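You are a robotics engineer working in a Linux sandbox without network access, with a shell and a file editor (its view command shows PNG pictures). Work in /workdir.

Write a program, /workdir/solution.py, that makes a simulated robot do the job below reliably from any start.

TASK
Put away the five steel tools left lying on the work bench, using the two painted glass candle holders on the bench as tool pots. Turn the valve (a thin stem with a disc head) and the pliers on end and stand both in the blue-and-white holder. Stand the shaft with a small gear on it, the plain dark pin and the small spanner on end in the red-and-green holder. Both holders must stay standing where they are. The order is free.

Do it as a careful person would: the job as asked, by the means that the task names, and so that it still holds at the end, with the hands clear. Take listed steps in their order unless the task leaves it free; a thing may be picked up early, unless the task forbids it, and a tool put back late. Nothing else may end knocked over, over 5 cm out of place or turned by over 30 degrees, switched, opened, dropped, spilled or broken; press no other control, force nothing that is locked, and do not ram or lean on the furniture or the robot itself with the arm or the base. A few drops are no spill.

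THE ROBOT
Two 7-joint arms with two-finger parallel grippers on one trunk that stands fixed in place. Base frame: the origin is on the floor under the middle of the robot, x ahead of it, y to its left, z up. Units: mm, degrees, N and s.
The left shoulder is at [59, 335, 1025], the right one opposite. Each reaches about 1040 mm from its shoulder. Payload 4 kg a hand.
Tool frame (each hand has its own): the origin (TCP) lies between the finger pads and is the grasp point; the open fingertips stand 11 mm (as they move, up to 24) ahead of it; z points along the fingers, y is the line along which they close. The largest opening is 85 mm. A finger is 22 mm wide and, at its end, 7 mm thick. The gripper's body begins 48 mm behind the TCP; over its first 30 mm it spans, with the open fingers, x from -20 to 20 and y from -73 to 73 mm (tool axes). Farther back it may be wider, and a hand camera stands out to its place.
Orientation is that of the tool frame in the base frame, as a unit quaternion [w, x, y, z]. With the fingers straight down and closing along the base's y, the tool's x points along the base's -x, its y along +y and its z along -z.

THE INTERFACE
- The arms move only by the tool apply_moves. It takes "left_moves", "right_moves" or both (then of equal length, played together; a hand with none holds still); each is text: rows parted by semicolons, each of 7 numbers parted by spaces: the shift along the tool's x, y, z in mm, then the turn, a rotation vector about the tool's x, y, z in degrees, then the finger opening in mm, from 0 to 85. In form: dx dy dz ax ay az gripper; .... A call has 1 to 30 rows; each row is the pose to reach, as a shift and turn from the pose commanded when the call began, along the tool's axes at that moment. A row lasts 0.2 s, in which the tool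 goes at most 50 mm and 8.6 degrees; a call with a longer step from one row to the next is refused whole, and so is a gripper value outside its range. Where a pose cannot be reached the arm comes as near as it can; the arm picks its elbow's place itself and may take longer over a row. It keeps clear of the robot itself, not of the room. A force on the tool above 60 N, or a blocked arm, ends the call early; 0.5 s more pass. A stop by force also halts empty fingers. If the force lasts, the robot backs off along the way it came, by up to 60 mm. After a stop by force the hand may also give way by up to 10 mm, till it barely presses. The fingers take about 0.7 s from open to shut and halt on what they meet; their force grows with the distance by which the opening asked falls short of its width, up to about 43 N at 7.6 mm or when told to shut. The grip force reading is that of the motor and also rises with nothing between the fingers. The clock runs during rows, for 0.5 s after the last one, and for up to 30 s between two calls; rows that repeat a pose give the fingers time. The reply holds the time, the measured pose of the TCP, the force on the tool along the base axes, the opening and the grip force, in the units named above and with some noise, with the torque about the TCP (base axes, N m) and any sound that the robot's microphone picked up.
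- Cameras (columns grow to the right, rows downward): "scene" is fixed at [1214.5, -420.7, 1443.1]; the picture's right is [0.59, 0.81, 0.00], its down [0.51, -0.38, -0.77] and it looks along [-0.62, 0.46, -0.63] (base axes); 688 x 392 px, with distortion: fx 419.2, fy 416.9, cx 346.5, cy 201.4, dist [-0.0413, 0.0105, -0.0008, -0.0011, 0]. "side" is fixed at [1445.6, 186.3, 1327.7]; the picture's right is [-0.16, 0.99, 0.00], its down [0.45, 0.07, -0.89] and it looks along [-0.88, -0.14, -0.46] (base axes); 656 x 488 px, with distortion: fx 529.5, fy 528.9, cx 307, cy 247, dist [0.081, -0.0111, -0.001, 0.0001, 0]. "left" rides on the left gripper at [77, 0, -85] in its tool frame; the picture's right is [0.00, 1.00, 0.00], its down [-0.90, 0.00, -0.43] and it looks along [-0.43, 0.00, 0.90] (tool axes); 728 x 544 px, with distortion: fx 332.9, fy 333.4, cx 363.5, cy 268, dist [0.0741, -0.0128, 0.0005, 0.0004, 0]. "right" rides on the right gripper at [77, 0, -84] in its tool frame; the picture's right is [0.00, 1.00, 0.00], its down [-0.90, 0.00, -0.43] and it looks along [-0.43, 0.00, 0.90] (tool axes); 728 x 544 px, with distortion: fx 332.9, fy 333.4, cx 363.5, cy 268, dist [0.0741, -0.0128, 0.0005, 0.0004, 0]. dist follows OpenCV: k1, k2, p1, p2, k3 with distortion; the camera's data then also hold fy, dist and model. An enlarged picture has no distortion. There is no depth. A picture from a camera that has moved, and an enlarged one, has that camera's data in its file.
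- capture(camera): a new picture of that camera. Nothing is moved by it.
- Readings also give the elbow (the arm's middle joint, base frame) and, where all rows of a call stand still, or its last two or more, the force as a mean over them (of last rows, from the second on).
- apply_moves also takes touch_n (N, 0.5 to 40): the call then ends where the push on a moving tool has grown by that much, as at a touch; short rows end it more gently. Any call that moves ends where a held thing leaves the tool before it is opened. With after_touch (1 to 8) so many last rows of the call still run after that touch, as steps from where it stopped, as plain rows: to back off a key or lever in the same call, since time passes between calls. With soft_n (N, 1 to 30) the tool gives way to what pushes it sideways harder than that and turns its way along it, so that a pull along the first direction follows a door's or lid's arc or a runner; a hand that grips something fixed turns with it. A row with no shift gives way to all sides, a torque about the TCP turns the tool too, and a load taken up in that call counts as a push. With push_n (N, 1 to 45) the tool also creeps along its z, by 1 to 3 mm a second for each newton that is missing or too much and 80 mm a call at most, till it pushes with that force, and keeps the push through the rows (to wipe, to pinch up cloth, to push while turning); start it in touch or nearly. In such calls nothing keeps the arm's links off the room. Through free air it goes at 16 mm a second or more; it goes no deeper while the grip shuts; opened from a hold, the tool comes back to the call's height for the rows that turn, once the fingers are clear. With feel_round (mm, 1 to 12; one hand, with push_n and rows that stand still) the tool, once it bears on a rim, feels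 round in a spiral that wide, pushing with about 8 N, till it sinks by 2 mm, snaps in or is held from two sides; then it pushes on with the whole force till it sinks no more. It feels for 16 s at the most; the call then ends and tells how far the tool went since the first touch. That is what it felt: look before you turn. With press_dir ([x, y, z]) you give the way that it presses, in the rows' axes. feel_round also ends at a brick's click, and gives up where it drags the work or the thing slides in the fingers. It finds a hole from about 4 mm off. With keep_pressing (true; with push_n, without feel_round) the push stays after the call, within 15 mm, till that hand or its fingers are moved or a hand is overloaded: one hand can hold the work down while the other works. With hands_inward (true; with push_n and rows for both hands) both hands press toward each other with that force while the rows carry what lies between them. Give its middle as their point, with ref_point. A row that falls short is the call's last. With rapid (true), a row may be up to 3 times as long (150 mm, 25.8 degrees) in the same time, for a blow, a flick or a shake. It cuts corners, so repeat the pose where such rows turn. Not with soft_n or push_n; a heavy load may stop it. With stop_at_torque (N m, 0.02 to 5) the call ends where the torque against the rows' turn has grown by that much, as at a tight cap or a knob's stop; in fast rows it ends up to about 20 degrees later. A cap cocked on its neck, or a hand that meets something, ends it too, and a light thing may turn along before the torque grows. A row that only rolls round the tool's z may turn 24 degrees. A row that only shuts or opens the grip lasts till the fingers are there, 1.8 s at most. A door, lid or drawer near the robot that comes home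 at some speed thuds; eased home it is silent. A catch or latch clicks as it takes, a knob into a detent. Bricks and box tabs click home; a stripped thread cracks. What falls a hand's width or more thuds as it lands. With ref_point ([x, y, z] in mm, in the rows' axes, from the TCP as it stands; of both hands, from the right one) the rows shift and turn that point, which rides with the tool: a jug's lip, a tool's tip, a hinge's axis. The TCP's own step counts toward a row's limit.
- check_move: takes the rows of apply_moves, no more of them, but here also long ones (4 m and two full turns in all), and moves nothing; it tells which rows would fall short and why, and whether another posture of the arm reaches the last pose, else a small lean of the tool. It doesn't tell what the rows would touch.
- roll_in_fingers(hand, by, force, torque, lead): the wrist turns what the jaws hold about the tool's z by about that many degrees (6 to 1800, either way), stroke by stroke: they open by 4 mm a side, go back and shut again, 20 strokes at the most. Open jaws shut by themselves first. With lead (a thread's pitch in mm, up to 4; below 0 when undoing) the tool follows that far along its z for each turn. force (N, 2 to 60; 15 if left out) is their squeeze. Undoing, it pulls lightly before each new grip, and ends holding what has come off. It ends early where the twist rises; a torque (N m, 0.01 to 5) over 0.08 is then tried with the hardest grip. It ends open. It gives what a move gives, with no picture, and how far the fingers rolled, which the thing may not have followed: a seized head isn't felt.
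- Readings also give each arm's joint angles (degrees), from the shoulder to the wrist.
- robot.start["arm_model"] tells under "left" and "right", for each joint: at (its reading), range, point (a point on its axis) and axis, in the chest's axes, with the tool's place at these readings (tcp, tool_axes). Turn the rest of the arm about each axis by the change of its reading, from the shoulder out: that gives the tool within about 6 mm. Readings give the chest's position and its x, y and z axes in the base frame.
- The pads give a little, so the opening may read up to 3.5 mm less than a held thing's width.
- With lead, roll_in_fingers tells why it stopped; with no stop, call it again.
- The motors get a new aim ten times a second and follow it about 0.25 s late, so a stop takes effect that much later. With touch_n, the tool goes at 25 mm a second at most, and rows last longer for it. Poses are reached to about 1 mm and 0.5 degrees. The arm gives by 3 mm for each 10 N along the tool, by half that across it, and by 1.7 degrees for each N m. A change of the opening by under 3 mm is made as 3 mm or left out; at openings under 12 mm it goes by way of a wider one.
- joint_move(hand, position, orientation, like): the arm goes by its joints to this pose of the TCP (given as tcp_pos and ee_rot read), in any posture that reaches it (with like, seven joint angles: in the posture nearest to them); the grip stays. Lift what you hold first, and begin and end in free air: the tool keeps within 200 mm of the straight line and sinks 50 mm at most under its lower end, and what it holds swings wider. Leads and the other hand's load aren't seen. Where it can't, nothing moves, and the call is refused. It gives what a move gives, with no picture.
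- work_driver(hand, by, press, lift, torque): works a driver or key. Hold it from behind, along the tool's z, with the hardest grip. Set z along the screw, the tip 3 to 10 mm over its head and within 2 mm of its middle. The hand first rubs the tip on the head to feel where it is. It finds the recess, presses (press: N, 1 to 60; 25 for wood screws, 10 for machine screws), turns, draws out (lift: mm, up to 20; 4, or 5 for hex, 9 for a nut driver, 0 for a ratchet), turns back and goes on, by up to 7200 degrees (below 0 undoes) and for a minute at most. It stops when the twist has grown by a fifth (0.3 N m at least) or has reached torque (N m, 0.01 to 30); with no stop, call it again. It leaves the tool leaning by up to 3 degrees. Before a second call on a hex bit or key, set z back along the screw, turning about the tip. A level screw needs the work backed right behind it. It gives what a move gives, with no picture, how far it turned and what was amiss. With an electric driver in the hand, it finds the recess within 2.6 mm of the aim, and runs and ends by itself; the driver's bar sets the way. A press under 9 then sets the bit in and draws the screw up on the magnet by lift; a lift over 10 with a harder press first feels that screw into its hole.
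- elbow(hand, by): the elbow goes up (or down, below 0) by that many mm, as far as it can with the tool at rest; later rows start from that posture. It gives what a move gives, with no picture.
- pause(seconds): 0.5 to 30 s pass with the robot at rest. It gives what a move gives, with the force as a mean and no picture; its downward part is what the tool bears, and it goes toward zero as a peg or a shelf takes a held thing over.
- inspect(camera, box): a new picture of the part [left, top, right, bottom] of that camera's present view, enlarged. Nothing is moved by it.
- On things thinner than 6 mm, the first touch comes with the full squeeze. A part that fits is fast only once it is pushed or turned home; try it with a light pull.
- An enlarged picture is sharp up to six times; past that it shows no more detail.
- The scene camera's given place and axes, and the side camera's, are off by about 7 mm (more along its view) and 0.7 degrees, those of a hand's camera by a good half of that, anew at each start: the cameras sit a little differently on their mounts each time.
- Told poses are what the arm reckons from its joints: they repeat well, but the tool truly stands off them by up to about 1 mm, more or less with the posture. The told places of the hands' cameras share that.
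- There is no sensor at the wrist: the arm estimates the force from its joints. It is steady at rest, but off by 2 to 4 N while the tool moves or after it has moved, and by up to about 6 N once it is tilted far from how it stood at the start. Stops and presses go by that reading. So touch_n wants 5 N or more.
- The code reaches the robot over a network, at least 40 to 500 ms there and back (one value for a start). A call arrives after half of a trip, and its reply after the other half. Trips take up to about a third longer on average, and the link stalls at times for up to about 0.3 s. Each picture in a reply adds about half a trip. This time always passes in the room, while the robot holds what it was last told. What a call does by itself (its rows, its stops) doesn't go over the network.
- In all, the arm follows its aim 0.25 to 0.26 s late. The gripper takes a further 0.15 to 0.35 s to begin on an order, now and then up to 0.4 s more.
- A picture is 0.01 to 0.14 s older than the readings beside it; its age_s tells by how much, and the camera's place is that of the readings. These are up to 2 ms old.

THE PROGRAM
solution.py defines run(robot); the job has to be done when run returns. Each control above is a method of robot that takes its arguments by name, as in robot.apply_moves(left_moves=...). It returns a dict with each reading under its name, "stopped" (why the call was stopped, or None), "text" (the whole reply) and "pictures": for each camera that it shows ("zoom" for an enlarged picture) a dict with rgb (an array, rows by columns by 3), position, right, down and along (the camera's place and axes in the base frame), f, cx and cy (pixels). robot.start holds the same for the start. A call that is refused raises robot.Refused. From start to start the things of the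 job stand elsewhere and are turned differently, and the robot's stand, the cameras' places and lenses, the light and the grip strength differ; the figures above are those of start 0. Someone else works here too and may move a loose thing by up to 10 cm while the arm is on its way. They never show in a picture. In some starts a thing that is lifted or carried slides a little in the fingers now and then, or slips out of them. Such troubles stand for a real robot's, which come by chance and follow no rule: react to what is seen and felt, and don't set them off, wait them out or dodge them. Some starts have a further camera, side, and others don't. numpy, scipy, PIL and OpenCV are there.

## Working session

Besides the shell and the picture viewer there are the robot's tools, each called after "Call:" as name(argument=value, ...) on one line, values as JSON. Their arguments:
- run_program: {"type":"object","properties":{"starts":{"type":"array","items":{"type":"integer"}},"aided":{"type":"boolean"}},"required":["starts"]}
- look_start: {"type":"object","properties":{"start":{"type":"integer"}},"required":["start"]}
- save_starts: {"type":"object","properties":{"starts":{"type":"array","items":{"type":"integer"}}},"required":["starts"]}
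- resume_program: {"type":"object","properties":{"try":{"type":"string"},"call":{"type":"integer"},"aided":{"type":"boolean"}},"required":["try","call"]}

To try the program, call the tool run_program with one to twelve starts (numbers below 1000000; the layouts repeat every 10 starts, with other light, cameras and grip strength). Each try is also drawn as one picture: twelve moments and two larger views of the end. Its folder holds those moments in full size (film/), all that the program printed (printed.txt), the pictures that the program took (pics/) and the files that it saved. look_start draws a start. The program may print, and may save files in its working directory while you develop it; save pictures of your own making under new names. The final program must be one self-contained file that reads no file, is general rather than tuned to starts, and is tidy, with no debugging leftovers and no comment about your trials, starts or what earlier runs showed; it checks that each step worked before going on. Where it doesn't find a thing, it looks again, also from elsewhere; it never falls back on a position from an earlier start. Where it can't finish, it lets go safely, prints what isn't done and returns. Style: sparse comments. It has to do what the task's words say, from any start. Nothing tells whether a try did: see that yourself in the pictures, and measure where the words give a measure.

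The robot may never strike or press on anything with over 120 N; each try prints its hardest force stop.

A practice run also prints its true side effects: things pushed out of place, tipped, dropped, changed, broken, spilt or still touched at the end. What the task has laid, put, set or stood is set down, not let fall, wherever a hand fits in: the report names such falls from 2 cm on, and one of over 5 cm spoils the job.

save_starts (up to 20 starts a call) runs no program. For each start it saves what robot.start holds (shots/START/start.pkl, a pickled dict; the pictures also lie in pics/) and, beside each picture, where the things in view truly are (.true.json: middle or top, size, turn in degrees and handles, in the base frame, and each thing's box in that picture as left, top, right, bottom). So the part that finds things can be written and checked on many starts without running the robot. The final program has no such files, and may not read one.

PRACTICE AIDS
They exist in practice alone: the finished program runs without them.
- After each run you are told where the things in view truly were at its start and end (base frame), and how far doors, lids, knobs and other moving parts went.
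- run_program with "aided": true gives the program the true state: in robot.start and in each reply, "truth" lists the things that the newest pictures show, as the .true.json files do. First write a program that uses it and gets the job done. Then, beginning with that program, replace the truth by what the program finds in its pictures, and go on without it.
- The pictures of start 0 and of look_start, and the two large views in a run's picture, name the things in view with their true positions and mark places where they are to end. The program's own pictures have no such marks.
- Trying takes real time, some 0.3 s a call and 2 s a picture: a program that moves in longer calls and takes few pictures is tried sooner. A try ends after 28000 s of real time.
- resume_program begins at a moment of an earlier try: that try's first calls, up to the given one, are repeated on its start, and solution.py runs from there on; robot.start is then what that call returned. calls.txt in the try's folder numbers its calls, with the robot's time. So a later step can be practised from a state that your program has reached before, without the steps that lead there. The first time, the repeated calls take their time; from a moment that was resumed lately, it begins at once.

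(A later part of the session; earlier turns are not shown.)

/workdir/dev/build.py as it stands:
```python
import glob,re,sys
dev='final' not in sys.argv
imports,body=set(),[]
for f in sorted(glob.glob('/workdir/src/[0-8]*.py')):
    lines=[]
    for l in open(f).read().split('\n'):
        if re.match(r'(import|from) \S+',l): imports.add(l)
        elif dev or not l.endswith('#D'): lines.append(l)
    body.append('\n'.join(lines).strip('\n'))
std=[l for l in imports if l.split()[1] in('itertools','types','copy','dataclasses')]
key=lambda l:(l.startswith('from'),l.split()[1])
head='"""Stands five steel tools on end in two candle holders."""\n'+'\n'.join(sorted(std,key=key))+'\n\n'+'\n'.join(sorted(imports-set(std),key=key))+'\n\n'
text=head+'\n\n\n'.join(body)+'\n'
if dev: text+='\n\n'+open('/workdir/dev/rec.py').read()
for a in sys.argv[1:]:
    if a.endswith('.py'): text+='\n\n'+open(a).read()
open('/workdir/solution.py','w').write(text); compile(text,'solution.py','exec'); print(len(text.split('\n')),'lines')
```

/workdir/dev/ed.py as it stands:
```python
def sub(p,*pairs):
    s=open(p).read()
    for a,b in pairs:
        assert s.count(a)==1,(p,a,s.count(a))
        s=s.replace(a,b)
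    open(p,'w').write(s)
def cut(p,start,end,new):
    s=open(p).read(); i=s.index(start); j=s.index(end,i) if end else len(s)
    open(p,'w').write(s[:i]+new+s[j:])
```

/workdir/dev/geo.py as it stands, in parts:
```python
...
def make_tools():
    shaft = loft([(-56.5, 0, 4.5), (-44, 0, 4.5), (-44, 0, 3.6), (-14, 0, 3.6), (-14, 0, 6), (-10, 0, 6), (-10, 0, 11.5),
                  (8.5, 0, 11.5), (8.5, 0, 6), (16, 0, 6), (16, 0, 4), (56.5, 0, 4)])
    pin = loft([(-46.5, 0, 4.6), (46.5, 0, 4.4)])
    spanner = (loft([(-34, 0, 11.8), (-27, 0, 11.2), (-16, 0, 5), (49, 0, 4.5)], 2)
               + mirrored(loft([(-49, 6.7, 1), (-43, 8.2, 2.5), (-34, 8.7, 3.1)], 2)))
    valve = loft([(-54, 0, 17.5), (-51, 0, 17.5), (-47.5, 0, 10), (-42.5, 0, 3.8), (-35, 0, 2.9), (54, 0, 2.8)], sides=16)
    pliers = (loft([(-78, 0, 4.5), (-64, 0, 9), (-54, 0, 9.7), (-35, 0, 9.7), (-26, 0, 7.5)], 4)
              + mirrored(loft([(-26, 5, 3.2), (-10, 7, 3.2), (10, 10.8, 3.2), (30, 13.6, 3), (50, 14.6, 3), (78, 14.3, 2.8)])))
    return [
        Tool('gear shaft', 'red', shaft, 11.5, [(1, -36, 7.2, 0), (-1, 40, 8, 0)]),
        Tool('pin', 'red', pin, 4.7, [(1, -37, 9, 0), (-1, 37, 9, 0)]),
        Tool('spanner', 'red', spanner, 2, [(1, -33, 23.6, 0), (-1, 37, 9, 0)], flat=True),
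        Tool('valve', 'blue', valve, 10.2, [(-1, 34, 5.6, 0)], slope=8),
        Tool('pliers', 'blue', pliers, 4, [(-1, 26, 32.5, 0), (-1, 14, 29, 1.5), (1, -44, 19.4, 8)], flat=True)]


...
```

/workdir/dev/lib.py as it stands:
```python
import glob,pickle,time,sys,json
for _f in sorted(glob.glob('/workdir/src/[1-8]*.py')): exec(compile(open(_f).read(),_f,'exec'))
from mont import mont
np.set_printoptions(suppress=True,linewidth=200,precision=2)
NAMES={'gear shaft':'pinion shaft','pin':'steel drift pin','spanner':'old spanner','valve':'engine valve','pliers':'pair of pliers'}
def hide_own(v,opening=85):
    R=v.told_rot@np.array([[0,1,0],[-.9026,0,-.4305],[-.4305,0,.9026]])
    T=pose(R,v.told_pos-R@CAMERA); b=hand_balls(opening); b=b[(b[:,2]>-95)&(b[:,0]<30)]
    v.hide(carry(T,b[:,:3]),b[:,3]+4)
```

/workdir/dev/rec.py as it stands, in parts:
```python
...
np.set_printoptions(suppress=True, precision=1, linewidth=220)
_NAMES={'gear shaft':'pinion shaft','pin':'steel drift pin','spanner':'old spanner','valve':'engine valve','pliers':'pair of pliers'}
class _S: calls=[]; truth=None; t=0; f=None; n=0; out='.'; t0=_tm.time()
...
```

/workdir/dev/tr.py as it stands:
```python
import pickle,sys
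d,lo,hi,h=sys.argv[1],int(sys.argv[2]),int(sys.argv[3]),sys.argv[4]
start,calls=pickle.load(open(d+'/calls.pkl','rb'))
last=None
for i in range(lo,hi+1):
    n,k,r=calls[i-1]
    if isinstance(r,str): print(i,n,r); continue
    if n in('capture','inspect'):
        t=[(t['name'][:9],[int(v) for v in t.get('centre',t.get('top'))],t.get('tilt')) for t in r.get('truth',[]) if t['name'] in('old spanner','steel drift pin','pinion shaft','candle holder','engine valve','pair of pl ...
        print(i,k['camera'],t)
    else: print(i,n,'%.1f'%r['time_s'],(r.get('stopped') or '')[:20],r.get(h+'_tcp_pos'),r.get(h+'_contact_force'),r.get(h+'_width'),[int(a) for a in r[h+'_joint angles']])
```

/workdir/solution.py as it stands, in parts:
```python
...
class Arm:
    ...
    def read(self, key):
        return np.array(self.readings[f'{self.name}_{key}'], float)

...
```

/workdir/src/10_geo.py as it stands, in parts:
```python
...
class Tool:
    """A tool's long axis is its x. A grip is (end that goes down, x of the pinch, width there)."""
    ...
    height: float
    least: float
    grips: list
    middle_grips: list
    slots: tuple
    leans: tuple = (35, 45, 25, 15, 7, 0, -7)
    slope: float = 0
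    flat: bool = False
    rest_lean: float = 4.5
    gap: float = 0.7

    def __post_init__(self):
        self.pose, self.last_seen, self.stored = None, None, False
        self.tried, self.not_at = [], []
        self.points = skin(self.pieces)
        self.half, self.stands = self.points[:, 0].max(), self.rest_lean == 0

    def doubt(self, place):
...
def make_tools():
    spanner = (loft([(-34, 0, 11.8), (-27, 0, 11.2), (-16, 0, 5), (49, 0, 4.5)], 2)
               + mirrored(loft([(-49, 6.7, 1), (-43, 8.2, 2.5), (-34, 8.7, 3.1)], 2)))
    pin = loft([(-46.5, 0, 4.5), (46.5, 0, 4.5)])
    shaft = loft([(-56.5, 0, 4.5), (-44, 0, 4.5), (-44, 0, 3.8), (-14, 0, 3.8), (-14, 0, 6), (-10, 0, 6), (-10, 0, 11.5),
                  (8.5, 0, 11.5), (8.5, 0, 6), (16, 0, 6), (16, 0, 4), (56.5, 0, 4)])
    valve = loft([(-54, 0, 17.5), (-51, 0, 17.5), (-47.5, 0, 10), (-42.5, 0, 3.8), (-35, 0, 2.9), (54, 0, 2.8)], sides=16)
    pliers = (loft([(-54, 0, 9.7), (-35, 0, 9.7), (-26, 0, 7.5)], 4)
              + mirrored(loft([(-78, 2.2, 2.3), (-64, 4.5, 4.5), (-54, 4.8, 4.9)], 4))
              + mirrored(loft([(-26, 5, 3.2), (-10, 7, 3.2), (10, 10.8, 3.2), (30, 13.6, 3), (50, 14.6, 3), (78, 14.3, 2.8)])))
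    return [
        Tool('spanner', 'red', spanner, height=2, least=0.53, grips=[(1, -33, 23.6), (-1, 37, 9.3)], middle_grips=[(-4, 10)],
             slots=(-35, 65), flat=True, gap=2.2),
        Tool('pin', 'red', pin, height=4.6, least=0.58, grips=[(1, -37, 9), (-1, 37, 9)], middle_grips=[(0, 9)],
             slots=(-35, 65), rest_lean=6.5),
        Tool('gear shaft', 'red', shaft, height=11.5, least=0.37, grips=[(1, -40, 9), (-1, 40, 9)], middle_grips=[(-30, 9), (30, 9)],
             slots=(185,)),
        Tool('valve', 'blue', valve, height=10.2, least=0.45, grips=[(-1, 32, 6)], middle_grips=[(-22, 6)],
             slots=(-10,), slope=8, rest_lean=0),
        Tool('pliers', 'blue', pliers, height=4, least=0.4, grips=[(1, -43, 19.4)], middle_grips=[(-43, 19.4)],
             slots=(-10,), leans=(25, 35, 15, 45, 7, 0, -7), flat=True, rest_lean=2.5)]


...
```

Call:
run_program(starts=[127,128,129,140,141,142,143,144,145,146], aided=true)

```text
start 127: the program ran to its end; ended at 436 s after 209 calls; force stops 0; side effects: none; picture: runs/017_start127/film.png
truly, at the start (base frame, mm): engine valve middle [722.0, 54.0, 810.0], turned 32.0 degrees; candle holder top [721.0, -152.0, 806.0], turned -88.0 degrees; pinion shaft middle [614.0, 200.0, 812.0], turned -90.0 degrees; candle holder top [750.0, -298.0, 806.0], turned 32.0 degrees; steel drift pin middle [683.0, -400.0, 805.0], turned -90.0 degrees; old spanner middle [621.0, -300.0, 802.0], turned -90.0 degrees; pair of pliers middle [652.0, 323.0, 804.0], turned -90.0 degrees; painted candle holder middle [721.0, -152.0, 837.0], turned -26.0 degrees; painted candle holder middle [750.0, -298.0, 837.0], turned 102.0 degrees; pliers handle middle [638.0, 315.0, 805.0], turned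 to -0.0 degrees (shut 0.0, open 28.0); corded bracelet middle [850.0, -240.0, 808.0], turned -90.0 degrees
truly, at the end (base frame, mm): engine valve middle [715.0, -151.0, 860.0], turned -172.0 degrees; candle holder top [722.0, -152.0, 806.0], turned -87.0 degrees; pinion shaft middle [729.0, -296.0, 862.0], turned 98.0 degrees; candle holder top [750.0, -295.0, 806.0], turned 28.0 degrees; steel drift pin middle [766.0, -276.0, 853.0], turned 131.0 degrees; old spanner middle [771.0, -312.0, 855.0], turned 51.0 degrees; pair of pliers middle [746.0, -160.0, 884.0], turned 75.0 degrees; painted candle holder middle [750.0, -295.0, 837.0], turned 97.0 degrees; pliers handle middle [749.0, -152.0, 898.0], turned to 0.0 degrees (shut 0.0, open 28.0); painted candle holder middle [722.0, -152.0, 837.0], turned -25.0 degrees
truly, parts that move: pliers handle turns from 0 (shut) to 28 (open) degrees: -0 at the start, -0 to -0 on the way, 0 at the end; tag drawer slides from 0 (shut) to 320 (open) mm: 0 at the start, 0 to 0 on the way, 0 at the end; press lever turns from 0 (shut) to 63 (open) degrees: -0 at the start, -0 to -0 on the way, -0 at the end; burnishing wheel turns from 0 (shut) to 360 (open) degrees: -0 at the start, -0 to -0 on the way, -0 at the end; press ram slides from 0 (shut) to 30 (open) mm: 0 at the start, 0 to 0 on the way, 0 at the end; brown fob key ring turns from -120 (shut) to 120 (open) degrees: -0.1 at the start, -0.1 to -0.1 on the way, -0.1 at the end; brown fob rivet slides from 0 (shut) to 3 (open) mm: 0 at the start, 0 to 0 on the way, 0 at the end; teal fob key ring turns from -120 (shut) to 120 (open) degrees: -0.1 at the start, -0.1 to -0.1 on the way, -0.1 at the end

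start 128: the program ran to its end; ended at 379 s after 205 calls; force stops 0; side effects: none; picture: runs/017_start128/film.png
truly, at the start (base frame, mm): engine valve middle [772.0, 104.0, 810.0], turned 32.0 degrees; candle holder top [687.0, -41.0, 806.0], turned -112.0 degrees; pinion shaft middle [664.0, 250.0, 812.0], turned -90.0 degrees; candle holder top [793.0, -247.0, 806.0], turned 108.0 degrees; steel drift pin middle [733.0, -350.0, 805.0], turned -90.0 degrees; old spanner middle [671.0, -250.0, 802.0], turned -90.0 degrees; pair of pliers middle [702.0, 373.0, 804.0], turned -90.0 degrees; painted candle holder middle [687.0, -41.0, 837.0], turned -49.0 degrees; painted candle holder middle [793.0, -247.0, 837.0], turned 178.0 degrees; pliers handle middle [688.0, 365.0, 805.0], turned to -0.0 degrees (shut 0.0, open 28.0)
truly, at the end (base frame, mm): engine valve middle [678.0, -41.0, 860.0], turned -171.0 degrees; candle holder top [687.0, -42.0, 806.0], turned -110.0 degrees; pinion shaft middle [772.0, -248.0, 862.0], turned 93.0 degrees; candle holder top [793.0, -247.0, 806.0], turned 108.0 degrees; steel drift pin middle [807.0, -226.0, 853.0], turned 126.0 degrees; old spanner middle [815.0, -264.0, 855.0], turned 55.0 degrees; pair of pliers middle [711.0, -54.0, 884.0], turned 74.0 degrees; painted candle holder middle [793.0, -247.0, 837.0], turned 178.0 degrees
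truly, parts that move: pliers handle turns from 0 (shut) to 28 (open) degrees: -0 at the start, -0 to -0 on the way, 0 at the end; tag drawer slides from 0 (shut) to 320 (open) mm: 0 at the start, 0 to 0 on the way, 0 at the end; brown fob key ring turns from -120 (shut) to 120 (open) degrees: -0.1 at the start, -0.1 to -0.1 on the way, -0.1 at the end; press lever turns from 0 (shut) to 63 (open) degrees: -0 at the start, -0 to -0 on the way, -0 at the end; burnishing wheel turns from 0 (shut) to 360 (open) degrees: -0 at the start, -0 to -0 on the way, -0 at the end; burnisher switch turns from 0 (shut) to 60 (open) degrees: 0 at the start, 0 to 0 on the way, 0 at the end; brown fob rivet slides from 0 (shut) to 3 (open) mm: 0 at the start, 0 to 0 on the way, 0 at the end; teal fob key ring turns from -120 (shut) to 120 (open) degrees: -0.1 at the start, -0.1 to -0.1 on the way, -0.1 at the end

start 129: the program ran to its end; ended at 411 s after 203 calls; force stops 0; side effects: none; picture: runs/017_start129/film.png
truly, at the start (base frame, mm): engine valve middle [772.0, 154.0, 810.0], turned 32.0 degrees; candle holder top [658.0, 59.0, 806.0], turned 27.0 degrees; pinion shaft middle [664.0, 300.0, 812.0], turned -90.0 degrees; candle holder top [781.0, -92.0, 806.0], turned 146.0 degrees; steel drift pin middle [733.0, -300.0, 805.0], turned -90.0 degrees; old spanner middle [671.0, -200.0, 802.0], turned -90.0 degrees; pair of pliers middle [702.0, 423.0, 804.0], turned -90.0 degrees; painted candle holder middle [658.0, 59.0, 837.0], turned 89.0 degrees; pliers handle middle [688.0, 415.0, 805.0], turned to -0.0 degrees (shut 0.0, open 28.0)
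truly, at the end (base frame, mm): engine valve middle [653.0, 62.0, 860.0], turned -172.0 degrees; candle holder top [658.0, 59.0, 806.0], turned 27.0 degrees; pinion shaft middle [760.0, -92.0, 862.0], turned 96.0 degrees; candle holder top [781.0, -92.0, 806.0], turned 146.0 degrees; steel drift pin middle [804.0, -103.0, 853.0], turned 77.0 degrees; old spanner middle [795.0, -68.0, 855.0], turned 155.0 degrees; pair of pliers middle [684.0, 54.0, 884.0], turned 86.0 degrees; pliers handle middle [685.0, 63.0, 898.0], turned to 0.0 degrees (shut 0.0, open 28.0)
truly, parts that move: pliers handle turns from 0 (shut) to 28 (open) degrees: -0 at the start, -0 to 0.1 on the way, 0 at the end; brown fob key ring turns from -120 (shut) to 120 (open) degrees: -0.1 at the start, -0.1 to -0.1 on the way, -0.1 at the end; brown fob rivet slides from 0 (shut) to 3 (open) mm: 0 at the start, 0 to 0 on the way, 0 at the end; burnisher switch turns from 0 (shut) to 60 (open) degrees: 0 at the start, 0 to 0 on the way, 0 at the end; press lever turns from 0 (shut) to 63 (open) degrees: -0 at the start, -0 to -0 on the way, -0 at the end; strap drawer slides from 0 (shut) to 320 (open) mm: 0 at the start, 0 to 0 on the way, 0 at the end; teal fob rivet slides from 0 (shut) to 3 (open) mm: 0 at the start, 0 to 0 on the way, 0 at the end; teal fob key ring turns from -120 (shut) to 120 (open) degrees: -0.1 at the start, -0.1 to -0.1 on the way, -0.1 at the end

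start 140: the program ran to its end; ended at 428 s after 212 calls; force stops 0; side effects: none; picture: runs/017_start140/film.png
truly, at the start (base frame, mm): engine valve middle [822.0, 153.0, 810.0], turned 32.0 degrees; candle holder top [706.0, 33.0, 806.0], turned 123.0 degrees; pinion shaft middle [714.0, 300.0, 812.0], turned -90.0 degrees; candle holder top [834.0, -175.0, 806.0], turned -142.0 degrees; steel drift pin middle [783.0, -300.0, 805.0], turned -90.0 degrees; old spanner middle [721.0, -200.0, 802.0], turned -90.0 degrees; pair of pliers middle [752.0, 423.0, 804.0], turned -90.0 degrees; painted candle holder middle [706.0, 33.0, 837.0], turned -175.0 degrees
truly, at the end (base frame, mm): engine valve middle [702.0, 33.0, 860.0], turned -173.0 degrees; candle holder top [708.0, 33.0, 806.0], turned 119.0 degrees; pinion shaft middle [820.0, -176.0, 853.0], turned 79.0 degrees; candle holder top [832.0, -175.0, 806.0], turned -140.0 degrees; steel drift pin middle [837.0, -186.0, 845.0], turned 93.0 degrees; old spanner middle [844.0, -150.0, 855.0], turned 156.0 degrees; pair of pliers middle [733.0, 22.0, 884.0], turned 85.0 degrees
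truly, parts that move: pliers handle turns from 0 (shut) to 28 (open) degrees: -0 at the start, -0 to -0 on the way, 0 at the end; brown fob key ring turns from -120 (shut) to 120 (open) degrees: -0.1 at the start, -0.1 to -0.1 on the way, -0.1 at the end; burnisher switch turns from 0 (shut) to 60 (open) degrees: 0 at the start, 0 to 0 on the way, 0 at the end; tool drawer slides from 0 (shut) to 320 (open) mm: 0 at the start, 0 to 0 on the way, 0 at the end; burnishing wheel turns from 0 (shut) to 360 (open) degrees: -0 at the start, -0 to -0 on the way, -0 at the end; strap drawer slides from 0 (shut) to 320 (open) mm: 0 at the start, 0 to 0 on the way, 0 at the end; brown fob rivet slides from 0 (shut) to 3 (open) mm: 0 at the start, 0 to 0 on the way, 0 at the end; teal fob key ring turns from -120 (shut) to 120 (open) degrees: -0.1 at the start, -0.1 to -0.1 on the way, -0.1 at the end

start 141: the program ran to its end; ended at 401 s after 214 calls; force stops 0; side effects: none; picture: runs/017_start141/film.png
truly, at the start (base frame, mm): engine valve middle [822.0, 103.0, 810.0], turned 32.0 degrees; candle holder top [773.0, -92.0, 806.0], turned -179.0 degrees; pinion shaft middle [714.0, 250.0, 812.0], turned -90.0 degrees; candle holder top [846.0, -234.0, 806.0], turned -128.0 degrees; steel drift pin middle [783.0, -350.0, 805.0], turned -90.0 degrees; old spanner middle [721.0, -250.0, 802.0], turned -90.0 degrees; pair of pliers middle [752.0, 373.0, 804.0], turned -90.0 degrees; pliers handle middle [738.0, 365.0, 805.0], turned to -0.0 degrees (shut 0.0, open 28.0); painted candle holder middle [773.0, -92.0, 837.0], turned -117.0 degrees
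truly, at the end (base frame, mm): engine valve middle [766.0, -93.0, 860.0], turned -169.0 degrees; candle holder top [773.0, -92.0, 806.0], turned -179.0 degrees; pinion shaft middle [826.0, -236.0, 862.0], turned 93.0 degrees; candle holder top [846.0, -234.0, 806.0], turned -128.0 degrees; steel drift pin middle [856.0, -211.0, 853.0], turned 174.0 degrees; old spanner middle [867.0, -252.0, 855.0], turned 50.0 degrees; pair of pliers middle [797.0, -102.0, 884.0], turned 75.0 degrees
truly, parts that move: pliers handle turns from 0 (shut) to 28 (open) degrees: -0 at the start, -0 to 0.1 on the way, 0.1 at the end; tag drawer slides from 0 (shut) to 320 (open) mm: 0 at the start, 0 to 0 on the way, 0 at the end; press lever turns from 0 (shut) to 63 (open) degrees: -0 at the start, -0 to -0 on the way, -0 at the end; burnisher switch turns from 0 (shut) to 60 (open) degrees: 0 at the start, 0 to 0 on the way, 0 at the end; brown fob key ring turns from -120 (shut) to 120 (open) degrees: -0.1 at the start, -0.1 to -0.1 on the way, -0.1 at the end; brown fob rivet slides from 0 (shut) to 3 (open) mm: 0 at the start, 0 to 0 on the way, 0 at the end; strap drawer slides from 0 (shut) to 320 (open) mm: 0 at the start, 0 to 0 on the way, 0 at the end; press ram slides from 0 (shut) to 30 (open) mm: 0 at the start, 0 to 0 on the way, 0 at the end

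start 142: the program ran to its end; ended at 469 s after 219 calls; force stops 0; side effects: none; picture: runs/017_start142/film.png
truly, at the start (base frame, mm): engine valve middle [722.0, 104.0, 810.0], turned 32.0 degrees; candle holder top [633.0, -45.0, 806.0], turned -123.0 degrees; pinion shaft middle [614.0, 250.0, 812.0], turned -90.0 degrees; candle holder top [733.0, -266.0, 806.0], turned -125.0 degrees; steel drift pin middle [683.0, -350.0, 805.0], turned -90.0 degrees; old spanner middle [621.0, -250.0, 802.0], turned -90.0 degrees; pair of pliers middle [652.0, 374.0, 804.0], turned -90.0 degrees; painted candle holder middle [633.0, -45.0, 837.0], turned -60.0 degrees; painted candle holder middle [733.0, -266.0, 837.0], turned -55.0 degrees; pliers handle middle [638.0, 365.0, 805.0], turned to -0.0 degrees (shut 0.0, open 28.0)
truly, at the end (base frame, mm): engine valve middle [626.0, -44.0, 860.0], turned -171.0 degrees; candle holder top [633.0, -45.0, 806.0], turned -122.0 degrees; pinion shaft middle [712.0, -268.0, 862.0], turned -103.0 degrees; candle holder top [733.0, -266.0, 806.0], turned -125.0 degrees; steel drift pin middle [749.0, -245.0, 853.0], turned 132.0 degrees; old spanner middle [755.0, -284.0, 855.0], turned 55.0 degrees; pair of pliers middle [658.0, -55.0, 884.0], turned 75.0 degrees; painted candle holder middle [733.0, -266.0, 837.0], turned -55.0 degrees; pliers handle middle [660.0, -47.0, 898.0], turned to 0.0 degrees (shut 0.0, open 28.0)
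truly, parts that move: pliers handle turns from 0 (shut) to 28 (open) degrees: -0 at the start, -0 to 0.1 on the way, 0 at the end; press lever turns from 0 (shut) to 63 (open) degrees: -0 at the start, -0 to -0 on the way, -0 at the end; burnishing wheel turns from 0 (shut) to 360 (open) degrees: -0 at the start, -0 to -0 on the way, -0 at the end; burnisher switch turns from 0 (shut) to 60 (open) degrees: 0 at the start, 0 to 0 on the way, 0 at the end; press ram slides from 0 (shut) to 30 (open) mm: 0 at the start, 0 to 0 on the way, 0 at the end; brown fob key ring turns from -120 (shut) to 120 (open) degrees: -0.1 at the start, -0.1 to -0.1 on the way, -0.1 at the end; brown fob rivet slides from 0 (shut) to 3 (open) mm: 0 at the start, 0 to 0 on the way, 0 at the end; teal fob key ring turns from -120 (shut) to 120 (open) degrees: -0.1 at the start, -0.1 to -0.1 on the way, -0.1 at the end

start 143: the program ran to its end; ended at 407 s after 203 calls; force stops 0; side effects: none; picture: runs/017_start143/film.png
truly, at the start (base frame, mm): engine valve middle [772.0, 154.0, 810.0], turned 32.0 degrees; candle holder top [642.0, 28.0, 806.0], turned -87.0 degrees; pinion shaft middle [664.0, 300.0, 812.0], turned -90.0 degrees; candle holder top [794.0, -161.0, 806.0], turned 53.0 degrees; steel drift pin middle [733.0, -300.0, 805.0], turned -90.0 degrees; old spanner middle [671.0, -200.0, 802.0], turned -90.0 degrees; pair of pliers middle [702.0, 424.0, 804.0], turned -90.0 degrees; painted candle holder middle [642.0, 28.0, 837.0], turned -25.0 degrees; painted candle holder middle [794.0, -161.0, 837.0], turned 122.0 degrees
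truly, at the end (base frame, mm): engine valve middle [634.0, 28.0, 860.0], turned -172.0 degrees; candle holder top [642.0, 28.0, 806.0], turned -87.0 degrees; pinion shaft middle [774.0, -163.0, 862.0], turned 96.0 degrees; candle holder top [794.0, -161.0, 806.0], turned 52.0 degrees; steel drift pin middle [818.0, -171.0, 853.0], turned 81.0 degrees; old spanner middle [807.0, -136.0, 855.0], turned 155.0 degrees; pair of pliers middle [667.0, 18.0, 884.0], turned 75.0 degrees
truly, parts that move: pliers handle turns from 0 (shut) to 28 (open) degrees: -0 at the start, -0 to -0 on the way, 0 at the end; brown fob key ring turns from -120 (shut) to 120 (open) degrees: -0.1 at the start, -0.1 to -0.1 on the way, -0.1 at the end; brown fob rivet slides from 0 (shut) to 3 (open) mm: 0 at the start, 0 to 0 on the way, 0 at the end; burnisher switch turns from 0 (shut) to 60 (open) degrees: 0 at the start, 0 to 0 on the way, 0 at the end; press lever turns from 0 (shut) to 63 (open) degrees: -0 at the start, -0 to -0 on the way, -0 at the end; strap drawer slides from 0 (shut) to 320 (open) mm: 0 at the start, 0 to 0 on the way, 0 at the end; teal fob key ring turns from -120 (shut) to 120 (open) degrees: -0.1 at the start, -0.1 to -0.1 on the way, -0.1 at the end; tool drawer slides from 0 (shut) to 320 (open) mm: 0 at the start, 0 to 0 on the way, 0 at the end

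start 144: the program ran to its end; ended at 464 s after 202 calls; force stops 0; side effects: none; picture: runs/017_start144/film.png
truly, at the start (base frame, mm): engine valve middle [772.0, 104.0, 810.0], turned 32.0 degrees; candle holder top [634.0, -25.0, 806.0], turned 169.0 degrees; pinion shaft middle [664.0, 250.0, 812.0], turned -90.0 degrees; candle holder top [797.0, -91.0, 806.0], turned -87.0 degrees; steel drift pin middle [733.0, -350.0, 805.0], turned -90.0 degrees; old spanner middle [671.0, -250.0, 802.0], turned -90.0 degrees; pair of pliers middle [702.0, 373.0, 804.0], turned -90.0 degrees; painted candle holder middle [634.0, -25.0, 837.0], turned -129.0 degrees; pliers handle middle [688.0, 365.0, 805.0], turned to -0.0 degrees (shut 0.0, open 28.0); painted candle holder middle [797.0, -91.0, 837.0], turned -17.0 degrees; corded bracelet middle [900.0, -190.0, 808.0], turned -90.0 degrees; care card middle [885.0, 128.0, 801.0], turned -90.0 degrees
truly, at the end (base frame, mm): engine valve middle [627.0, -24.0, 860.0], turned -172.0 degrees; candle holder top [634.0, -25.0, 806.0], turned 169.0 degrees; pinion shaft middle [776.0, -93.0, 862.0], turned 96.0 degrees; candle holder top [796.0, -91.0, 806.0], turned -87.0 degrees; steel drift pin middle [821.0, -99.0, 853.0], turned 79.0 degrees; old spanner middle [809.0, -67.0, 855.0], turned 155.0 degrees; pair of pliers middle [658.0, -36.0, 884.0], turned 75.0 degrees
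truly, parts that move: pliers handle turns from 0 (shut) to 28 (open) degrees: -0 at the start, -0 to -0 on the way, 0 at the end; tag drawer slides from 0 (shut) to 320 (open) mm: 0 at the start, 0 to 0 on the way, 0 at the end; brown fob key ring turns from -120 (shut) to 120 (open) degrees: -0.1 at the start, -0.1 to -0.1 on the way, -0.1 at the end; press lever turns from 0 (shut) to 63 (open) degrees: -0 at the start, -0 to -0 on the way, -0 at the end; burnishing wheel turns from 0 (shut) to 360 (open) degrees: -0 at the start, -0 to -0 on the way, -0 at the end; burnisher switch turns from 0 (shut) to 60 (open) degrees: 0 at the start, 0 to 0 on the way, 0 at the end; brown fob rivet slides from 0 (shut) to 3 (open) mm: 0 at the start, 0 to 0 on the way, 0 at the end; teal fob key ring turns from -120 (shut) to 120 (open) degrees: -0.1 at the start, -0.1 to -0.1 on the way, -0.1 at the end

start 145: the program ran to its end; ended at 385 s after 202 calls; force stops 0; side effects: none; picture: runs/017_start145/film.png
truly, at the start (base frame, mm): engine valve middle [772.0, 54.0, 810.0], turned 32.0 degrees; candle holder top [622.0, -62.0, 806.0], turned -175.0 degrees; pinion shaft middle [664.0, 200.0, 812.0], turned -90.0 degrees; candle holder top [764.0, -126.0, 806.0], turned 98.0 degrees; steel drift pin middle [733.0, -400.0, 805.0], turned -90.0 degrees; old spanner middle [671.0, -300.0, 802.0], turned -90.0 degrees; pair of pliers middle [702.0, 324.0, 804.0], turned -90.0 degrees; pliers handle middle [688.0, 315.0, 805.0], turned to -0.0 degrees (shut 0.0, open 28.0); painted candle holder middle [622.0, -62.0, 837.0], turned -112.0 degrees; painted candle holder middle [764.0, -126.0, 837.0], turned 167.0 degrees
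truly, at the end (base frame, mm): engine valve middle [616.0, -61.0, 860.0], turned -174.0 degrees; candle holder top [622.0, -62.0, 806.0], turned -175.0 degrees; pinion shaft middle [743.0, -127.0, 862.0], turned 101.0 degrees; candle holder top [763.0, -126.0, 806.0], turned 97.0 degrees; steel drift pin middle [787.0, -132.0, 852.0], turned 78.0 degrees; old spanner middle [774.0, -101.0, 855.0], turned 155.0 degrees; pair of pliers middle [646.0, -73.0, 884.0], turned 75.0 degrees; pliers handle middle [648.0, -65.0, 898.0], turned to 0.1 degrees (shut 0.0, open 28.0)
truly, parts that move: pliers handle turns from 0 (shut) to 28 (open) degrees: -0 at the start, -0 to 0.1 on the way, 0.1 at the end; tag drawer slides from 0 (shut) to 320 (open) mm: 0 at the start, 0 to 0 on the way, 0 at the end; press lever turns from 0 (shut) to 63 (open) degrees: -0 at the start, -0 to -0 on the way, -0 at the end; burnishing wheel turns from 0 (shut) to 360 (open) degrees: -0 at the start, -0 to -0 on the way, -0 at the end; brown fob key ring turns from -120 (shut) to 120 (open) degrees: -0.1 at the start, -0.1 to -0.1 on the way, -0.1 at the end; teal fob key ring turns from -120 (shut) to 120 (open) degrees: -0.1 at the start, -0.1 to -0.1 on the way, -0.1 at the end; strap drawer slides from 0 (shut) to 320 (open) mm: 0 at the start, 0 to 0 on the way, 0 at the end; brown fob rivet slides from 0 (shut) to 3 (open) mm: 0 at the start, 0 to 0 on the way, 0 at the end

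start 146: the program ran to its end; ended at 450 s after 232 calls; force stops 0; side effects: none; picture: runs/017_start146/film.png
truly, at the start (base frame, mm): engine valve middle [772.0, 104.0, 810.0], turned 32.0 degrees; candle holder top [676.0, 6.0, 806.0], turned -136.0 degrees; pinion shaft middle [664.0, 250.0, 812.0], turned -90.0 degrees; candle holder top [770.0, -137.0, 806.0], turned 39.0 degrees; steel drift pin middle [733.0, -350.0, 805.0], turned -90.0 degrees; old spanner middle [671.0, -250.0, 802.0], turned -90.0 degrees; pair of pliers middle [702.0, 373.0, 804.0], turned -90.0 degrees; painted candle holder middle [676.0, 6.0, 837.0], turned -74.0 degrees; pliers handle middle [688.0, 365.0, 805.0], turned to -0.0 degrees (shut 0.0, open 28.0); painted candle holder middle [770.0, -137.0, 837.0], turned 108.0 degrees; care card middle [885.0, 128.0, 801.0], turned -90.0 degrees
truly, at the end (base frame, mm): engine valve middle [668.0, 6.0, 860.0], turned -171.0 degrees; candle holder top [677.0, 6.0, 806.0], turned -134.0 degrees; pinion shaft middle [748.0, -138.0, 862.0], turned 97.0 degrees; candle holder top [769.0, -137.0, 806.0], turned 40.0 degrees; steel drift pin middle [792.0, -147.0, 853.0], turned 36.0 degrees; old spanner middle [781.0, -112.0, 855.0], turned 155.0 degrees; pair of pliers middle [702.0, -4.0, 884.0], turned 76.0 degrees
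truly, parts that move: pliers handle turns from 0 (shut) to 28 (open) degrees: -0 at the start, -0 to -0 on the way, 0 at the end; tag drawer slides from 0 (shut) to 320 (open) mm: 0 at the start, 0 to 0 on the way, 0 at the end; brown fob key ring turns from -120 (shut) to 120 (open) degrees: -0.1 at the start, -0.1 to -0.1 on the way, -0.1 at the end; press lever turns from 0 (shut) to 63 (open) degrees: -0 at the start, -0 to -0 on the way, -0 at the end; burnishing wheel turns from 0 (shut) to 360 (open) degrees: -0 at the start, -0 to -0 on the way, -0 at the end; burnisher switch turns from 0 (shut) to 60 (open) degrees: 0 at the start, 0 to 0 on the way, 0 at the end; teal fob key ring turns from -120 (shut) to 120 (open) degrees: -0.1 at the start, -0.1 to -0.1 on the way, -0.1 at the end; teal fob rivet slides from 0 (shut) to 3 (open) mm: 0 at the start, 0 to 0 on the way, 0 at the end
```

```bash
cd /workdir; cp solution.py dev/sol_017.py; python3 dev/sm.py 017; python3 dev/dn.py 017 pin shaft spanner
```

```text
017_start127 
  18 spanner r q.98(1>2) q.89(2>2) f2.8 S.92 5 
  55 pin right q.99(2>2) q.99(1>2) f2.7 S.96 5/9 
  92 shaft rig NP q.95(2>3) q.94(3>2) f2.4 S.97 5/9/5 
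  135 valve lef q.97(2>1) q.97(1>2) f2.0 S.0 180 
  169 pliers le q.81(3>2) q.89(2>2) f-1.9 S.86 180/2 | 209 436| END real 955 cpu 43
017_start128 
  18 spanner r q.96(2>2) q.95(2>2) f0.7 S.97 5 
  53 pin right q.99(1>1) q.99(2>1) f-0.3 S.99 5/7 
  90 shaft rig NP q.0(1>1) q.97(0>1) f-1.6 S.98 5/7/6 
  132 valve lef q.99(1>1) q.98(2>2) f-0.5 S.0 180 
  166 pliers le q.9(5>4) q.88(5>5) f-0.6 S.84 180/4 | 205 379| END real 872 cpu 40
017_start129 
  18 spanner r q.87(2>2) q.92(2>2) f0.2 S.98 4 
  54 pin right q.98(1>1) q.0(1>2) f0.7 S.69 4/7 
  91 shaft lef q.88(1>2) q.96(2>2) f0.7 S.95 4/7/6 
  128 valve lef q.95(2>3) q.96(3>2) f0.4 S.0 180 
  164 pliers le q.89(3>3) q.91(3>3) f-1.1 S.9 180/3 | 203 411| END real 859 cpu 39
017_start140 
  18 spanner r q.94(1>4) q.9(4>4) f-3.1 S.96 5 
  54 pin right q.95(4>2) q.99(3>3) f-2.3 S.71 5/8 
  91 shaft lef q.98(1>4) q.96(3>4) f-2.8 S.87 5/39/37 
  129 valve lef q.94(1>4) q.98(4>4) f-3.9 S.9 180 
  163 pliers le [172 the pliers is not where it was] 
  174 pliers le q.66(5>4) q.94(4>4) f-3.5 S.83 180/3 | 212 428| END real 954 cpu 39
017_start141 
  18 spanner r q.97(2>1) q.93(2>2) f4.6 S.96 8 
  53 pin right [65 the pin is not where it was] 
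  67 pin right q.97(1>0) q.99(1>1) f0.5 S.97 8/7 
  99 shaft rig NP q.99(2>1) q.95(1>1) f-0.8 S.98 8/7/5 
  140 valve lef q.98(2>1) q.98(2>2) f0.4 S.0 180 
  175 pliers le q.82(2>2) q.88(3>2) f-0.1 S.85 180/3 | 214 401| END real 800 cpu 41
017_start142 
  18 spanner r q.93(2>2) q.85(2>2) f0.1 S.96 4 
  57 pin right q.96(2>1) q.99(1>1) f0.3 S.99 4/7 
  93 shaft rig NP [105 the gear shaft is not where it was] 
  107 shaft rig NP q.0(2>1) q.99(1>3) f-0.3 S.97 4/7/5 
  145 valve lef q.96(1>1) q.96(0>1) f-0.5 S.99 180 
  179 pliers le q.86(4>3) q.87(3>3) f0.9 S.83 180/3 | 219 469| END real 965 cpu 44
017_start143 
  18 spanner r q.95(0>2) q.96(1>2) f2.1 S.94 6 
  54 pin right q.96(1>1) q.0(1>2) f2.0 S.81 6/8 
  94 shaft lef q.97(2>2) q.95(1>1) f-1.0 S.95 6/8/5 
  131 valve lef q.97(1>1) q.98(1>1) f-0.9 S.94 180 
  164 pliers le q.96(3>2) q.83(3>3) f-0.5 S.83 180/3 | 203 407| END real 894 cpu 39
017_start144 
  18 spanner r q.9(1>1) q.91(2>2) f1.3 S.96 5 
  54 pin right q.98(1>1) q.97(2>1) f-0.4 S.64 5/8 
  91 shaft lef q.96(3>1) q.97(1>1) f0.4 S.96 5/8/7 
  127 valve lef q.95(1>1) q.96(2>1) f0.5 S.98 180 
  163 pliers le q.95(5>5) q.8(6>4) f-1.1 S.85 180/2 | 202 463| END real 913 cpu 37
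017_start145 
  18 spanner r q.83(0>3) q.94(2>0) f1.0 S.96 4 
  54 pin right q.99(1>1) q.99(1>1) f0.9 S.73 4/9 
  93 shaft lef q.94(2>0) q.95(0>0) f0.5 S.95 4/11/6 
  129 valve lef q.95(2>1) q.96(1>1) f-0.3 S.99 180 
  162 pliers le q.95(6>4) q.84(4>4) f-0.8 S.87 180/3 | 202 385| END real 782 cpu 37
017_start146 
  18 spanner r q.87(1>0) q.93(1>2) f1.7 S.97 5 
  54 pin right [66 the pin is gone from its place] 
  84 pin right q.98(0>1) q.0(0>0) f-0.2 S.67 5/8 
  121 shaft lef q.93(3>1) q.95(1>1) f-0.4 S.94 5/8/6 
  157 valve lef q.95(1>1) q.97(1>1) f-0.5 S.99 180 
  193 pliers le q.95(4>4) q.85(3>3) f-1.7 S.86 180/4 | 232 450| END real 886 cpu 49
127 spanner 1, -33, 23.6, lean ('4.5', '-35.0') f 2.8 [-1.  -0.2  0.3] h err[0.3 0.8] | r 27.5 z 49 tilt 4 -> ['5']
127 pin 1, -37, 9, 45 lean ('6.5', '55.0') f 2.7 [-0.8 -1.2  0. ] h err[-1.3 -0.1] | r 24.8 z 47 tilt 9 -> ['9']
127 shaft 1, -40, 9, 35 lean ('4.5', '-175.0') f 2.4 [ 0.  -0.2  1.5] h err[-0.7  0.6] | r 19.0 z 57 tilt 4 -> ['5']
128 spanner 1, -33, 23.6, lean ('4.5', '-35.0') f 0.7 [0.6 1.  1.9] h err[-1.4  1.8] | r 26.6 z 49 tilt 5 -> ['5']
128 pin 1, -37, 9, 45 lean ('6.5', '55.0') f -0.3 [1.2 0.7 2.6] h err[-0.8  1.8] | r 25.2 z 47 tilt 7 -> ['7']
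128 shaft 1, -40, 9, 35 lean ('4.5', '-175.0') f -1.6 [-0.1  2.   2. ] h err[-0.3  1.6] | r 19.0 z 56 tilt 5 -> ['6']
129 spanner 1, -33, 23.6, lean ('4.5', '65.0') f 0.2 [1.7 1.9 1.3] h err[-0.9  0.1] | r 28.2 z 49 tilt 5 -> ['4']
129 pin 1, -37, 9, 35 lean ('6.5', '-25.0') f 0.7 [ 2.5 -1.1  3.7] h err[-0.5  1.6] | r 25.1 z 47 tilt 6 -> ['7']
129 shaft 1, -40, 9, 35 lean ('4.5', '-175.0') f 0.7 [ 1.9 -1.  -3.1] h err[2.8 0.3] | r 19.1 z 56 tilt 5 -> ['6']
140 spanner 1, -33, 23.6, lean ('4.5', '65.0') f -3.1 [2.3 2.7 1. ] h err[-1.5  0.6] | r 26.8 z 49 tilt 5 -> ['5']
140 pin 1, -37, 9, 35 lean ('6.5', '-25.0') f -2.3 [-0.3  0.7  0.3] h err[0.9 2.8] | r 25.5 z 47 tilt 6 -> ['8']
140 shaft 1, -40, 9, 35 lean ('4.5', '-175.0') f -2.8 [1.  0.6 3.2] h err[-0.9 -0.1] | r 19.6 z 56 tilt 5 -> ['37']
141 spanner 1, -33, 23.6, lean ('4.5', '-35.0') f 4.6 [-0.3  0.2  2. ] h err[-0.7  0.7] | r 30.0 z 54 tilt 4 -> ['8']
141 pin 1, -37, 9, 45 lean ('6.5', '65.0') f 0.5 [ 0.2 -0.1  0.7] h err[-0.9 -0.8] | r 25.5 z 47 tilt 7 -> ['7']
141 shaft 1, -40, 9, 45 lean ('4.5', '-175.0') f -0.8 [ 2.4 -1.8  1.5] h err[-0.3 -0.1] | r 20.1 z 56 tilt 5 -> ['5']
142 spanner 1, -33, 23.6, lean ('4.5', '-35.0') f 0.1 [-0.9 -0.7 -3. ] h err[-1.7  0.5] | r 28.0 z 49 tilt 3 -> ['4']
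142 pin 1, -37, 9, 45 lean ('6.5', '55.0') f 0.3 [-1.1 -1.3 -0.2] h err[-2.2 -1.3] | r 25.8 z 47 tilt 7 -> ['7']
142 shaft 1, -40, 9, 35 lean ('4.5', '-175.0') f -0.3 [-1.2 -1.  -1.1] h err[-0.5 -0.2] | r 19.1 z 56 tilt 5 -> ['5']
143 spanner 1, -33, 23.6, lean ('4.5', '65.0') f 2.1 [1.9 0.2 1.1] h err[ 0.9 -0.5] | r 26.8 z 49 tilt 4 -> ['6']
143 pin 1, -37, 9, 45 lean ('6.5', '-25.0') f 2.0 [ 0.2 -1.6  1.1] h err[ 1.1 -0.6] | r 26.4 z 47 tilt 8 -> ['8']
143 shaft 1, -40, 9, 35 lean ('4.5', '-175.0') f -1.0 [-1.7 -0.6 -0.2] h err[ 1.7 -0.5] | r 19.0 z 56 tilt 5 -> ['5']
144 spanner 1, -33, 23.6, lean ('4.5', '65.0') f 1.3 [-0.4  1.   1.4] h err[0.9 0.6] | r 26.8 z 49 tilt 4 -> ['5']
144 pin 1, -37, 9, 35 lean ('6.5', '-25.0') f -0.4 [-2.2  1.8  1.8] h err[-0.1  1.1] | r 25.1 z 47 tilt 6 -> ['8']
144 shaft 1, -40, 9, 35 lean ('4.5', '-175.0') f 0.4 [-1.   2.5 -0.4] h err[-0.3 -0.1] | r 19.1 z 56 tilt 6 -> ['7']
145 spanner 1, -33, 23.6, lean ('4.5', '65.0') f 1.0 [-0.1 -1.7  0.9] h err[1.  0.3] | r 26.9 z 49 tilt 4 -> ['4']
145 pin 1, -37, 9, 45 lean ('6.5', '-25.0') f 0.9 [ 0.5 -3.6  0.3] h err[-0.1  0.4] | r 24.2 z 47 tilt 8 -> ['9']
145 shaft 1, -40, 9, 35 lean ('4.5', '-175.0') f 0.5 [3.8 0.7 0.5] h err[ 0.1 -0.1] | r 19.1 z 56 tilt 6 -> ['6']
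146 spanner 1, -33, 23.6, lean ('4.5', '65.0') f 1.7 [0.4 1.1 2.6] h err[-0.6  0.6] | r 26.8 z 49 tilt 5 -> ['5']
146 pin 1, -37, 9, 45 lean ('6.5', '-25.0') f -0.2 [0.2 0.3 3.1] h err[-1.   0.4] | r 24.6 z 47 tilt 7 -> ['8']
146 shaft 1, -40, 9, 35 lean ('4.5', '-175.0') f -0.4 [1.3 0.8 2. ] h err[0.8 0.2] | r 20.2 z 56 tilt 5 -> ['6']
```

```bash
cd /workdir && grep -n -E "PLAN|place|floor|down|stood" runs/017_start140/log.txt | sed -n 13,19p | cut -c1-250; python3 dev/tr.py runs/017_start140 117 128 left | cut -c1-330
```

```text
78:91 194| PLAN gear shaft left (1, -40, 9, 35, 1, 0, 0) 0.0 1.2
93:114 246| place 0.6 lean 4.5 dir -175.0 [-16.4  -1.4   6.3] 41.1
97:117 249| place 0.7 lean 4.5 dir -175.0 [-16.4  -1.4   6.3] 3.45
98:121 261| floor -2.8 [1.  0.6 3.2] 9.2
100:123 261| down err[-0.8  0.9  0.5] tilt 5/86
105:129 269| stood 0.87 err[ -3.2 -12.4   9.5] tilt 37/86 [('spanner', 'err[-1.3  0.1 -0.1] tilt 5/86'), ('pin', 'err[16.5  0.3  7.6] tilt 39/83'), ('gear shaft', 'err[-8.2 -2.2  9.5] tilt 37/86')]
106:129 269| PLAN valve left (-1, 32, 6, 35, 1, 14, 0) 4.2 0.7
117 right [('engine va', [822, 153, 810], 82), ('candle ho', [706, 33, 806], None), ('pinion sh', [820, -177, 949], 5), ('candle ho', [834, -175, 806], None), ('steel dri', [856, -187, 853], 8), ('old spann', [847, -151, 855], 5), ('pair of p', [752, 423, 804], 89)]
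118 apply_moves 251.4  [798.9, -175.8, 996.1] [1.2, 0.2, -0.6] 9.2 [32, 63, -37, 45, 92, 49, 103]
119 apply_moves 255.1  [799.0, -176.8, 927.6] [-0.3, 1.3, 1.2] 9.2 [33, 67, -31, 49, 98, 45, 91]
120 apply_moves 257.0  [793.3, -177.0, 918.0] [1.3, 1.1, 0.8] 9.2 [33, 67, -31, 51, 98, 45, 90]
121 apply_moves 260.7 stopped in row 14 (l [793.6, -177.3, 909.5] [1.0, 0.6, 3.2] 9.2 [33, 68, -32, 50, 100, 46, 89]
122 left [('engine va', [822, 153, 810], 82), ('candle ho', [706, 33, 806], None), ('pinion sh', [812, -180, 862], 5), ('candle ho', [831, -175, 806], None), ('steel dri', [837, -186, 844], 39), ('old spann', [843, -150, 855], 5), ('pair of p', [752, 423, 804], 89)]
123 right [('engine va', [822, 153, 810], 82), ('candle ho', [706, 33, 806], None), ('pinion sh', [812, -180, 862], 5), ('candle ho', [831, -175, 806], None), ('steel dri', [837, -186, 844], 39), ('old spann', [843, -150, 855], 5), ('pair of p', [752, 423, 804], 89)]
124 apply_moves 263.2  [793.6, -177.3, 909.4] [1.1, 0.6, 2.2] 18.0 [33, 68, -32, 50, 100, 46, 89]
125 apply_moves 265.6  [757.5, -170.8, 954.6] [-0.1, -0.3, -0.1] 18.0 [33, 61, -32, 59, 99, 48, 86]
126 apply_moves 266.7  [759.3, -170.6, 1004.0] [0.8, 0.6, -0.5] 17.6 [32, 58, -34, 56, 93, 49, 94]
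127 apply_moves 268.8  [759.2, -171.0, 1003.9] [0.2, 0.5, 0.1] 84.8 [32, 58, -34, 56, 93, 49, 94]
128 left [('engine va', [822, 153, 810], 82), ('candle ho', [706, 33, 806], None), ('pinion sh', [820, -176, 853], 37), ('candle ho', [832, -175, 806], None), ('steel dri', [837, -186, 845], 39), ('old spann', [844, -150, 855], 5), ('pair of p', [752, 423, 804], 89)]
```

```bash
cd /workdir && python3 - <<'E'
exec(open('dev/ed.py').read())
sub('src/10_geo.py',("             slots=(185,)),","             slots=(185,), rest_lean=6, gap=1.7),"),("Tool('pliers', 'blue'","Tool('pair of pliers', 'blue'"),
("slots=(-35, 65), flat=True, gap=2.2","slots=(-35, 65), flat=True, rest_lean=4.5, gap=2.2"),
("slots=(-35, 65), rest_lean=6.5),","slots=(-35, 65), rest_lean=7),"),
("    rest_lean: float = 4.5\n","    rest_lean: float = 0\n"),("slope=8, rest_lean=0)","slope=8)"))
sub('dev/rec.py',("'pliers':'pair of pliers'","'pair of pliers':'pair of pliers'"))
E
grep -n "NAMES" dev/lib.py; sed -i "s/^NAMES={/NAMES={'pair of pliers':'pair of pliers',/" dev/lib.py; python3 dev/build.py; python3 dev/sim.py 0 1 2 3 4 5 6 7 8 9 > /tmp/b.txt 2>&1; grep -E "pin|gear|NONE|Error" /tmp/b.txt | cut -c1-110; python3 dev/build.py final; python3 -m pyflakes solution.py 2>&1 | head; grep -n "#" solution.py; awk 'length>150' solution.py | wc -l; grep -nE "log\(|keep\(|draw\(|stash\(|off\(|truth|open\(" solution.py
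```

```text
5:NAMES={'gear shaft':'pinion shaft','pin':'steel drift pin','spanner':'old spanner','valve':'engine valve','pliers':'pair of pliers'}
1511 lines
   pin r (1, -37, 9, 45, 1, 0, 0) c 0.7 1.7 lean 7.0 dir -25 az -8 pitch 52 room 5.1 dq 127.0 0.9s
   gear s l (1, -40, 9, 35, 1, 0, 0) c 0.0 1.1 lean 6.0 dir -175 az -9 pitch 29 room 12.0 dq 177.0 0.4s
   pin r (1, -37, 9, 45, 1, 0, 0) c 0.7 1.7 lean 7.0 dir 55 az 38 pitch 52 room 5.1 dq 91.0 1.0s
   gear s l (1, -40, 9, 35, 1, 0, 0) c 0.0 1.6 lean 6.0 dir -175 az -23 pitch 30 room 12.0 dq 177.0 0.6s
   pin r (1, -37, 9, 45, 1, 0, 0) c 0.7 1.8 lean 7.0 dir 55 az 38 pitch 52 room 5.1 dq 114.0 1.3s
   gear s r (1, -40, 9, 35, 1, 0, 0) c 0.0 0.9 lean 6.0 dir -175 az 5 pitch 29 room 12.0 dq 97.0 0.7s
   pin r (1, -37, 9, 45, 1, 0, 0) c 0.7 1.7 lean 7.0 dir -25 az -8 pitch 52 room 5.1 dq 122.0 0.9s
   gear s l (1, -40, 9, 35, 1, 0, 0) c 0.0 0.7 lean 6.0 dir -175 az 5 pitch 29 room 12.0 dq 182.0 0.3s
   pin r (1, -37, 9, 45, 1, 0, 0) c 0.7 1.7 lean 7.0 dir -25 az -8 pitch 52 room 5.1 dq 106.0 0.9s
   gear s l (1, -40, 9, 35, 1, 0, 0) c 0.0 0.7 lean 6.0 dir -175 az 5 pitch 29 room 12.0 dq 181.0 0.3s
   pin r (1, -37, 9, 45, 1, 0, 0) c 0.7 1.7 lean 7.0 dir -25 az -8 pitch 52 room 5.1 dq 106.0 0.9s
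   gear s l (1, -40, 9, 35, 1, 0, 0) c 0.0 0.7 lean 6.0 dir -175 az 5 pitch 29 room 12.0 dq 182.0 0.3s
   pin r (1, -37, 9, 45, 1, 0, 0) c 0.7 1.7 lean 7.0 dir -25 az -8 pitch 52 room 5.1 dq 106.0 0.9s
   gear s l (1, -40, 9, 35, 1, 0, 0) c 0.0 0.7 lean 6.0 dir -175 az 5 pitch 29 room 12.0 dq 181.0 0.3s
   pin r (1, -37, 9, 45, 1, 0, 0) c 0.7 1.8 lean 7.0 dir 55 az 38 pitch 52 room 5.1 dq 115.0 1.3s
   gear s r (1, -40, 9, 35, 1, 0, 0) c 0.0 0.7 lean 6.0 dir -175 az 5 pitch 29 room 12.0 dq 92.0 0.7s
   pin r (1, -37, 9, 45, 1, 0, 0) c 0.7 1.7 lean 7.0 dir -25 az -8 pitch 52 room 5.1 dq 101.0 0.9s
   gear s r (1, -40, 9, 35, 1, 0, 0) c 0.3 0.6 lean 6.0 dir -175 az 5 pitch 29 room 12.0 dq 102.0 0.7s
   pin r (1, -37, 9, 45, 1, 0, 0) c 0.7 1.7 lean 7.0 dir -25 az -8 pitch 52 room 5.1 dq 127.0 0.9s
   gear s l (1, -40, 9, 35, 1, 0, 0) c 0.0 0.7 lean 6.0 dir -175 az 5 pitch 29 room 12.0 dq 191.0 0.4s
1419 lines
python3.13: No module named pyflakes
1040:# Camera place, azimuth, tilt and roll for the left hand; mirrored for the right.
0
451:        shade = np.log(cv2.GaussianBlur(self.rgb.astype(np.float32), (0, 0), 0.6) + 6) - np.log(wood + 6).astype(np.float32)
469:        now, then = (np.log(cv2.GaussianBlur(v.rgb.astype(np.float32), (0, 0), 0.8) + 20) for v in (self, earlier))
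475:    grey, seen = view.sample(np.log(view.rgb.mean(-1, dtype=np.float32) + 12), points)
```

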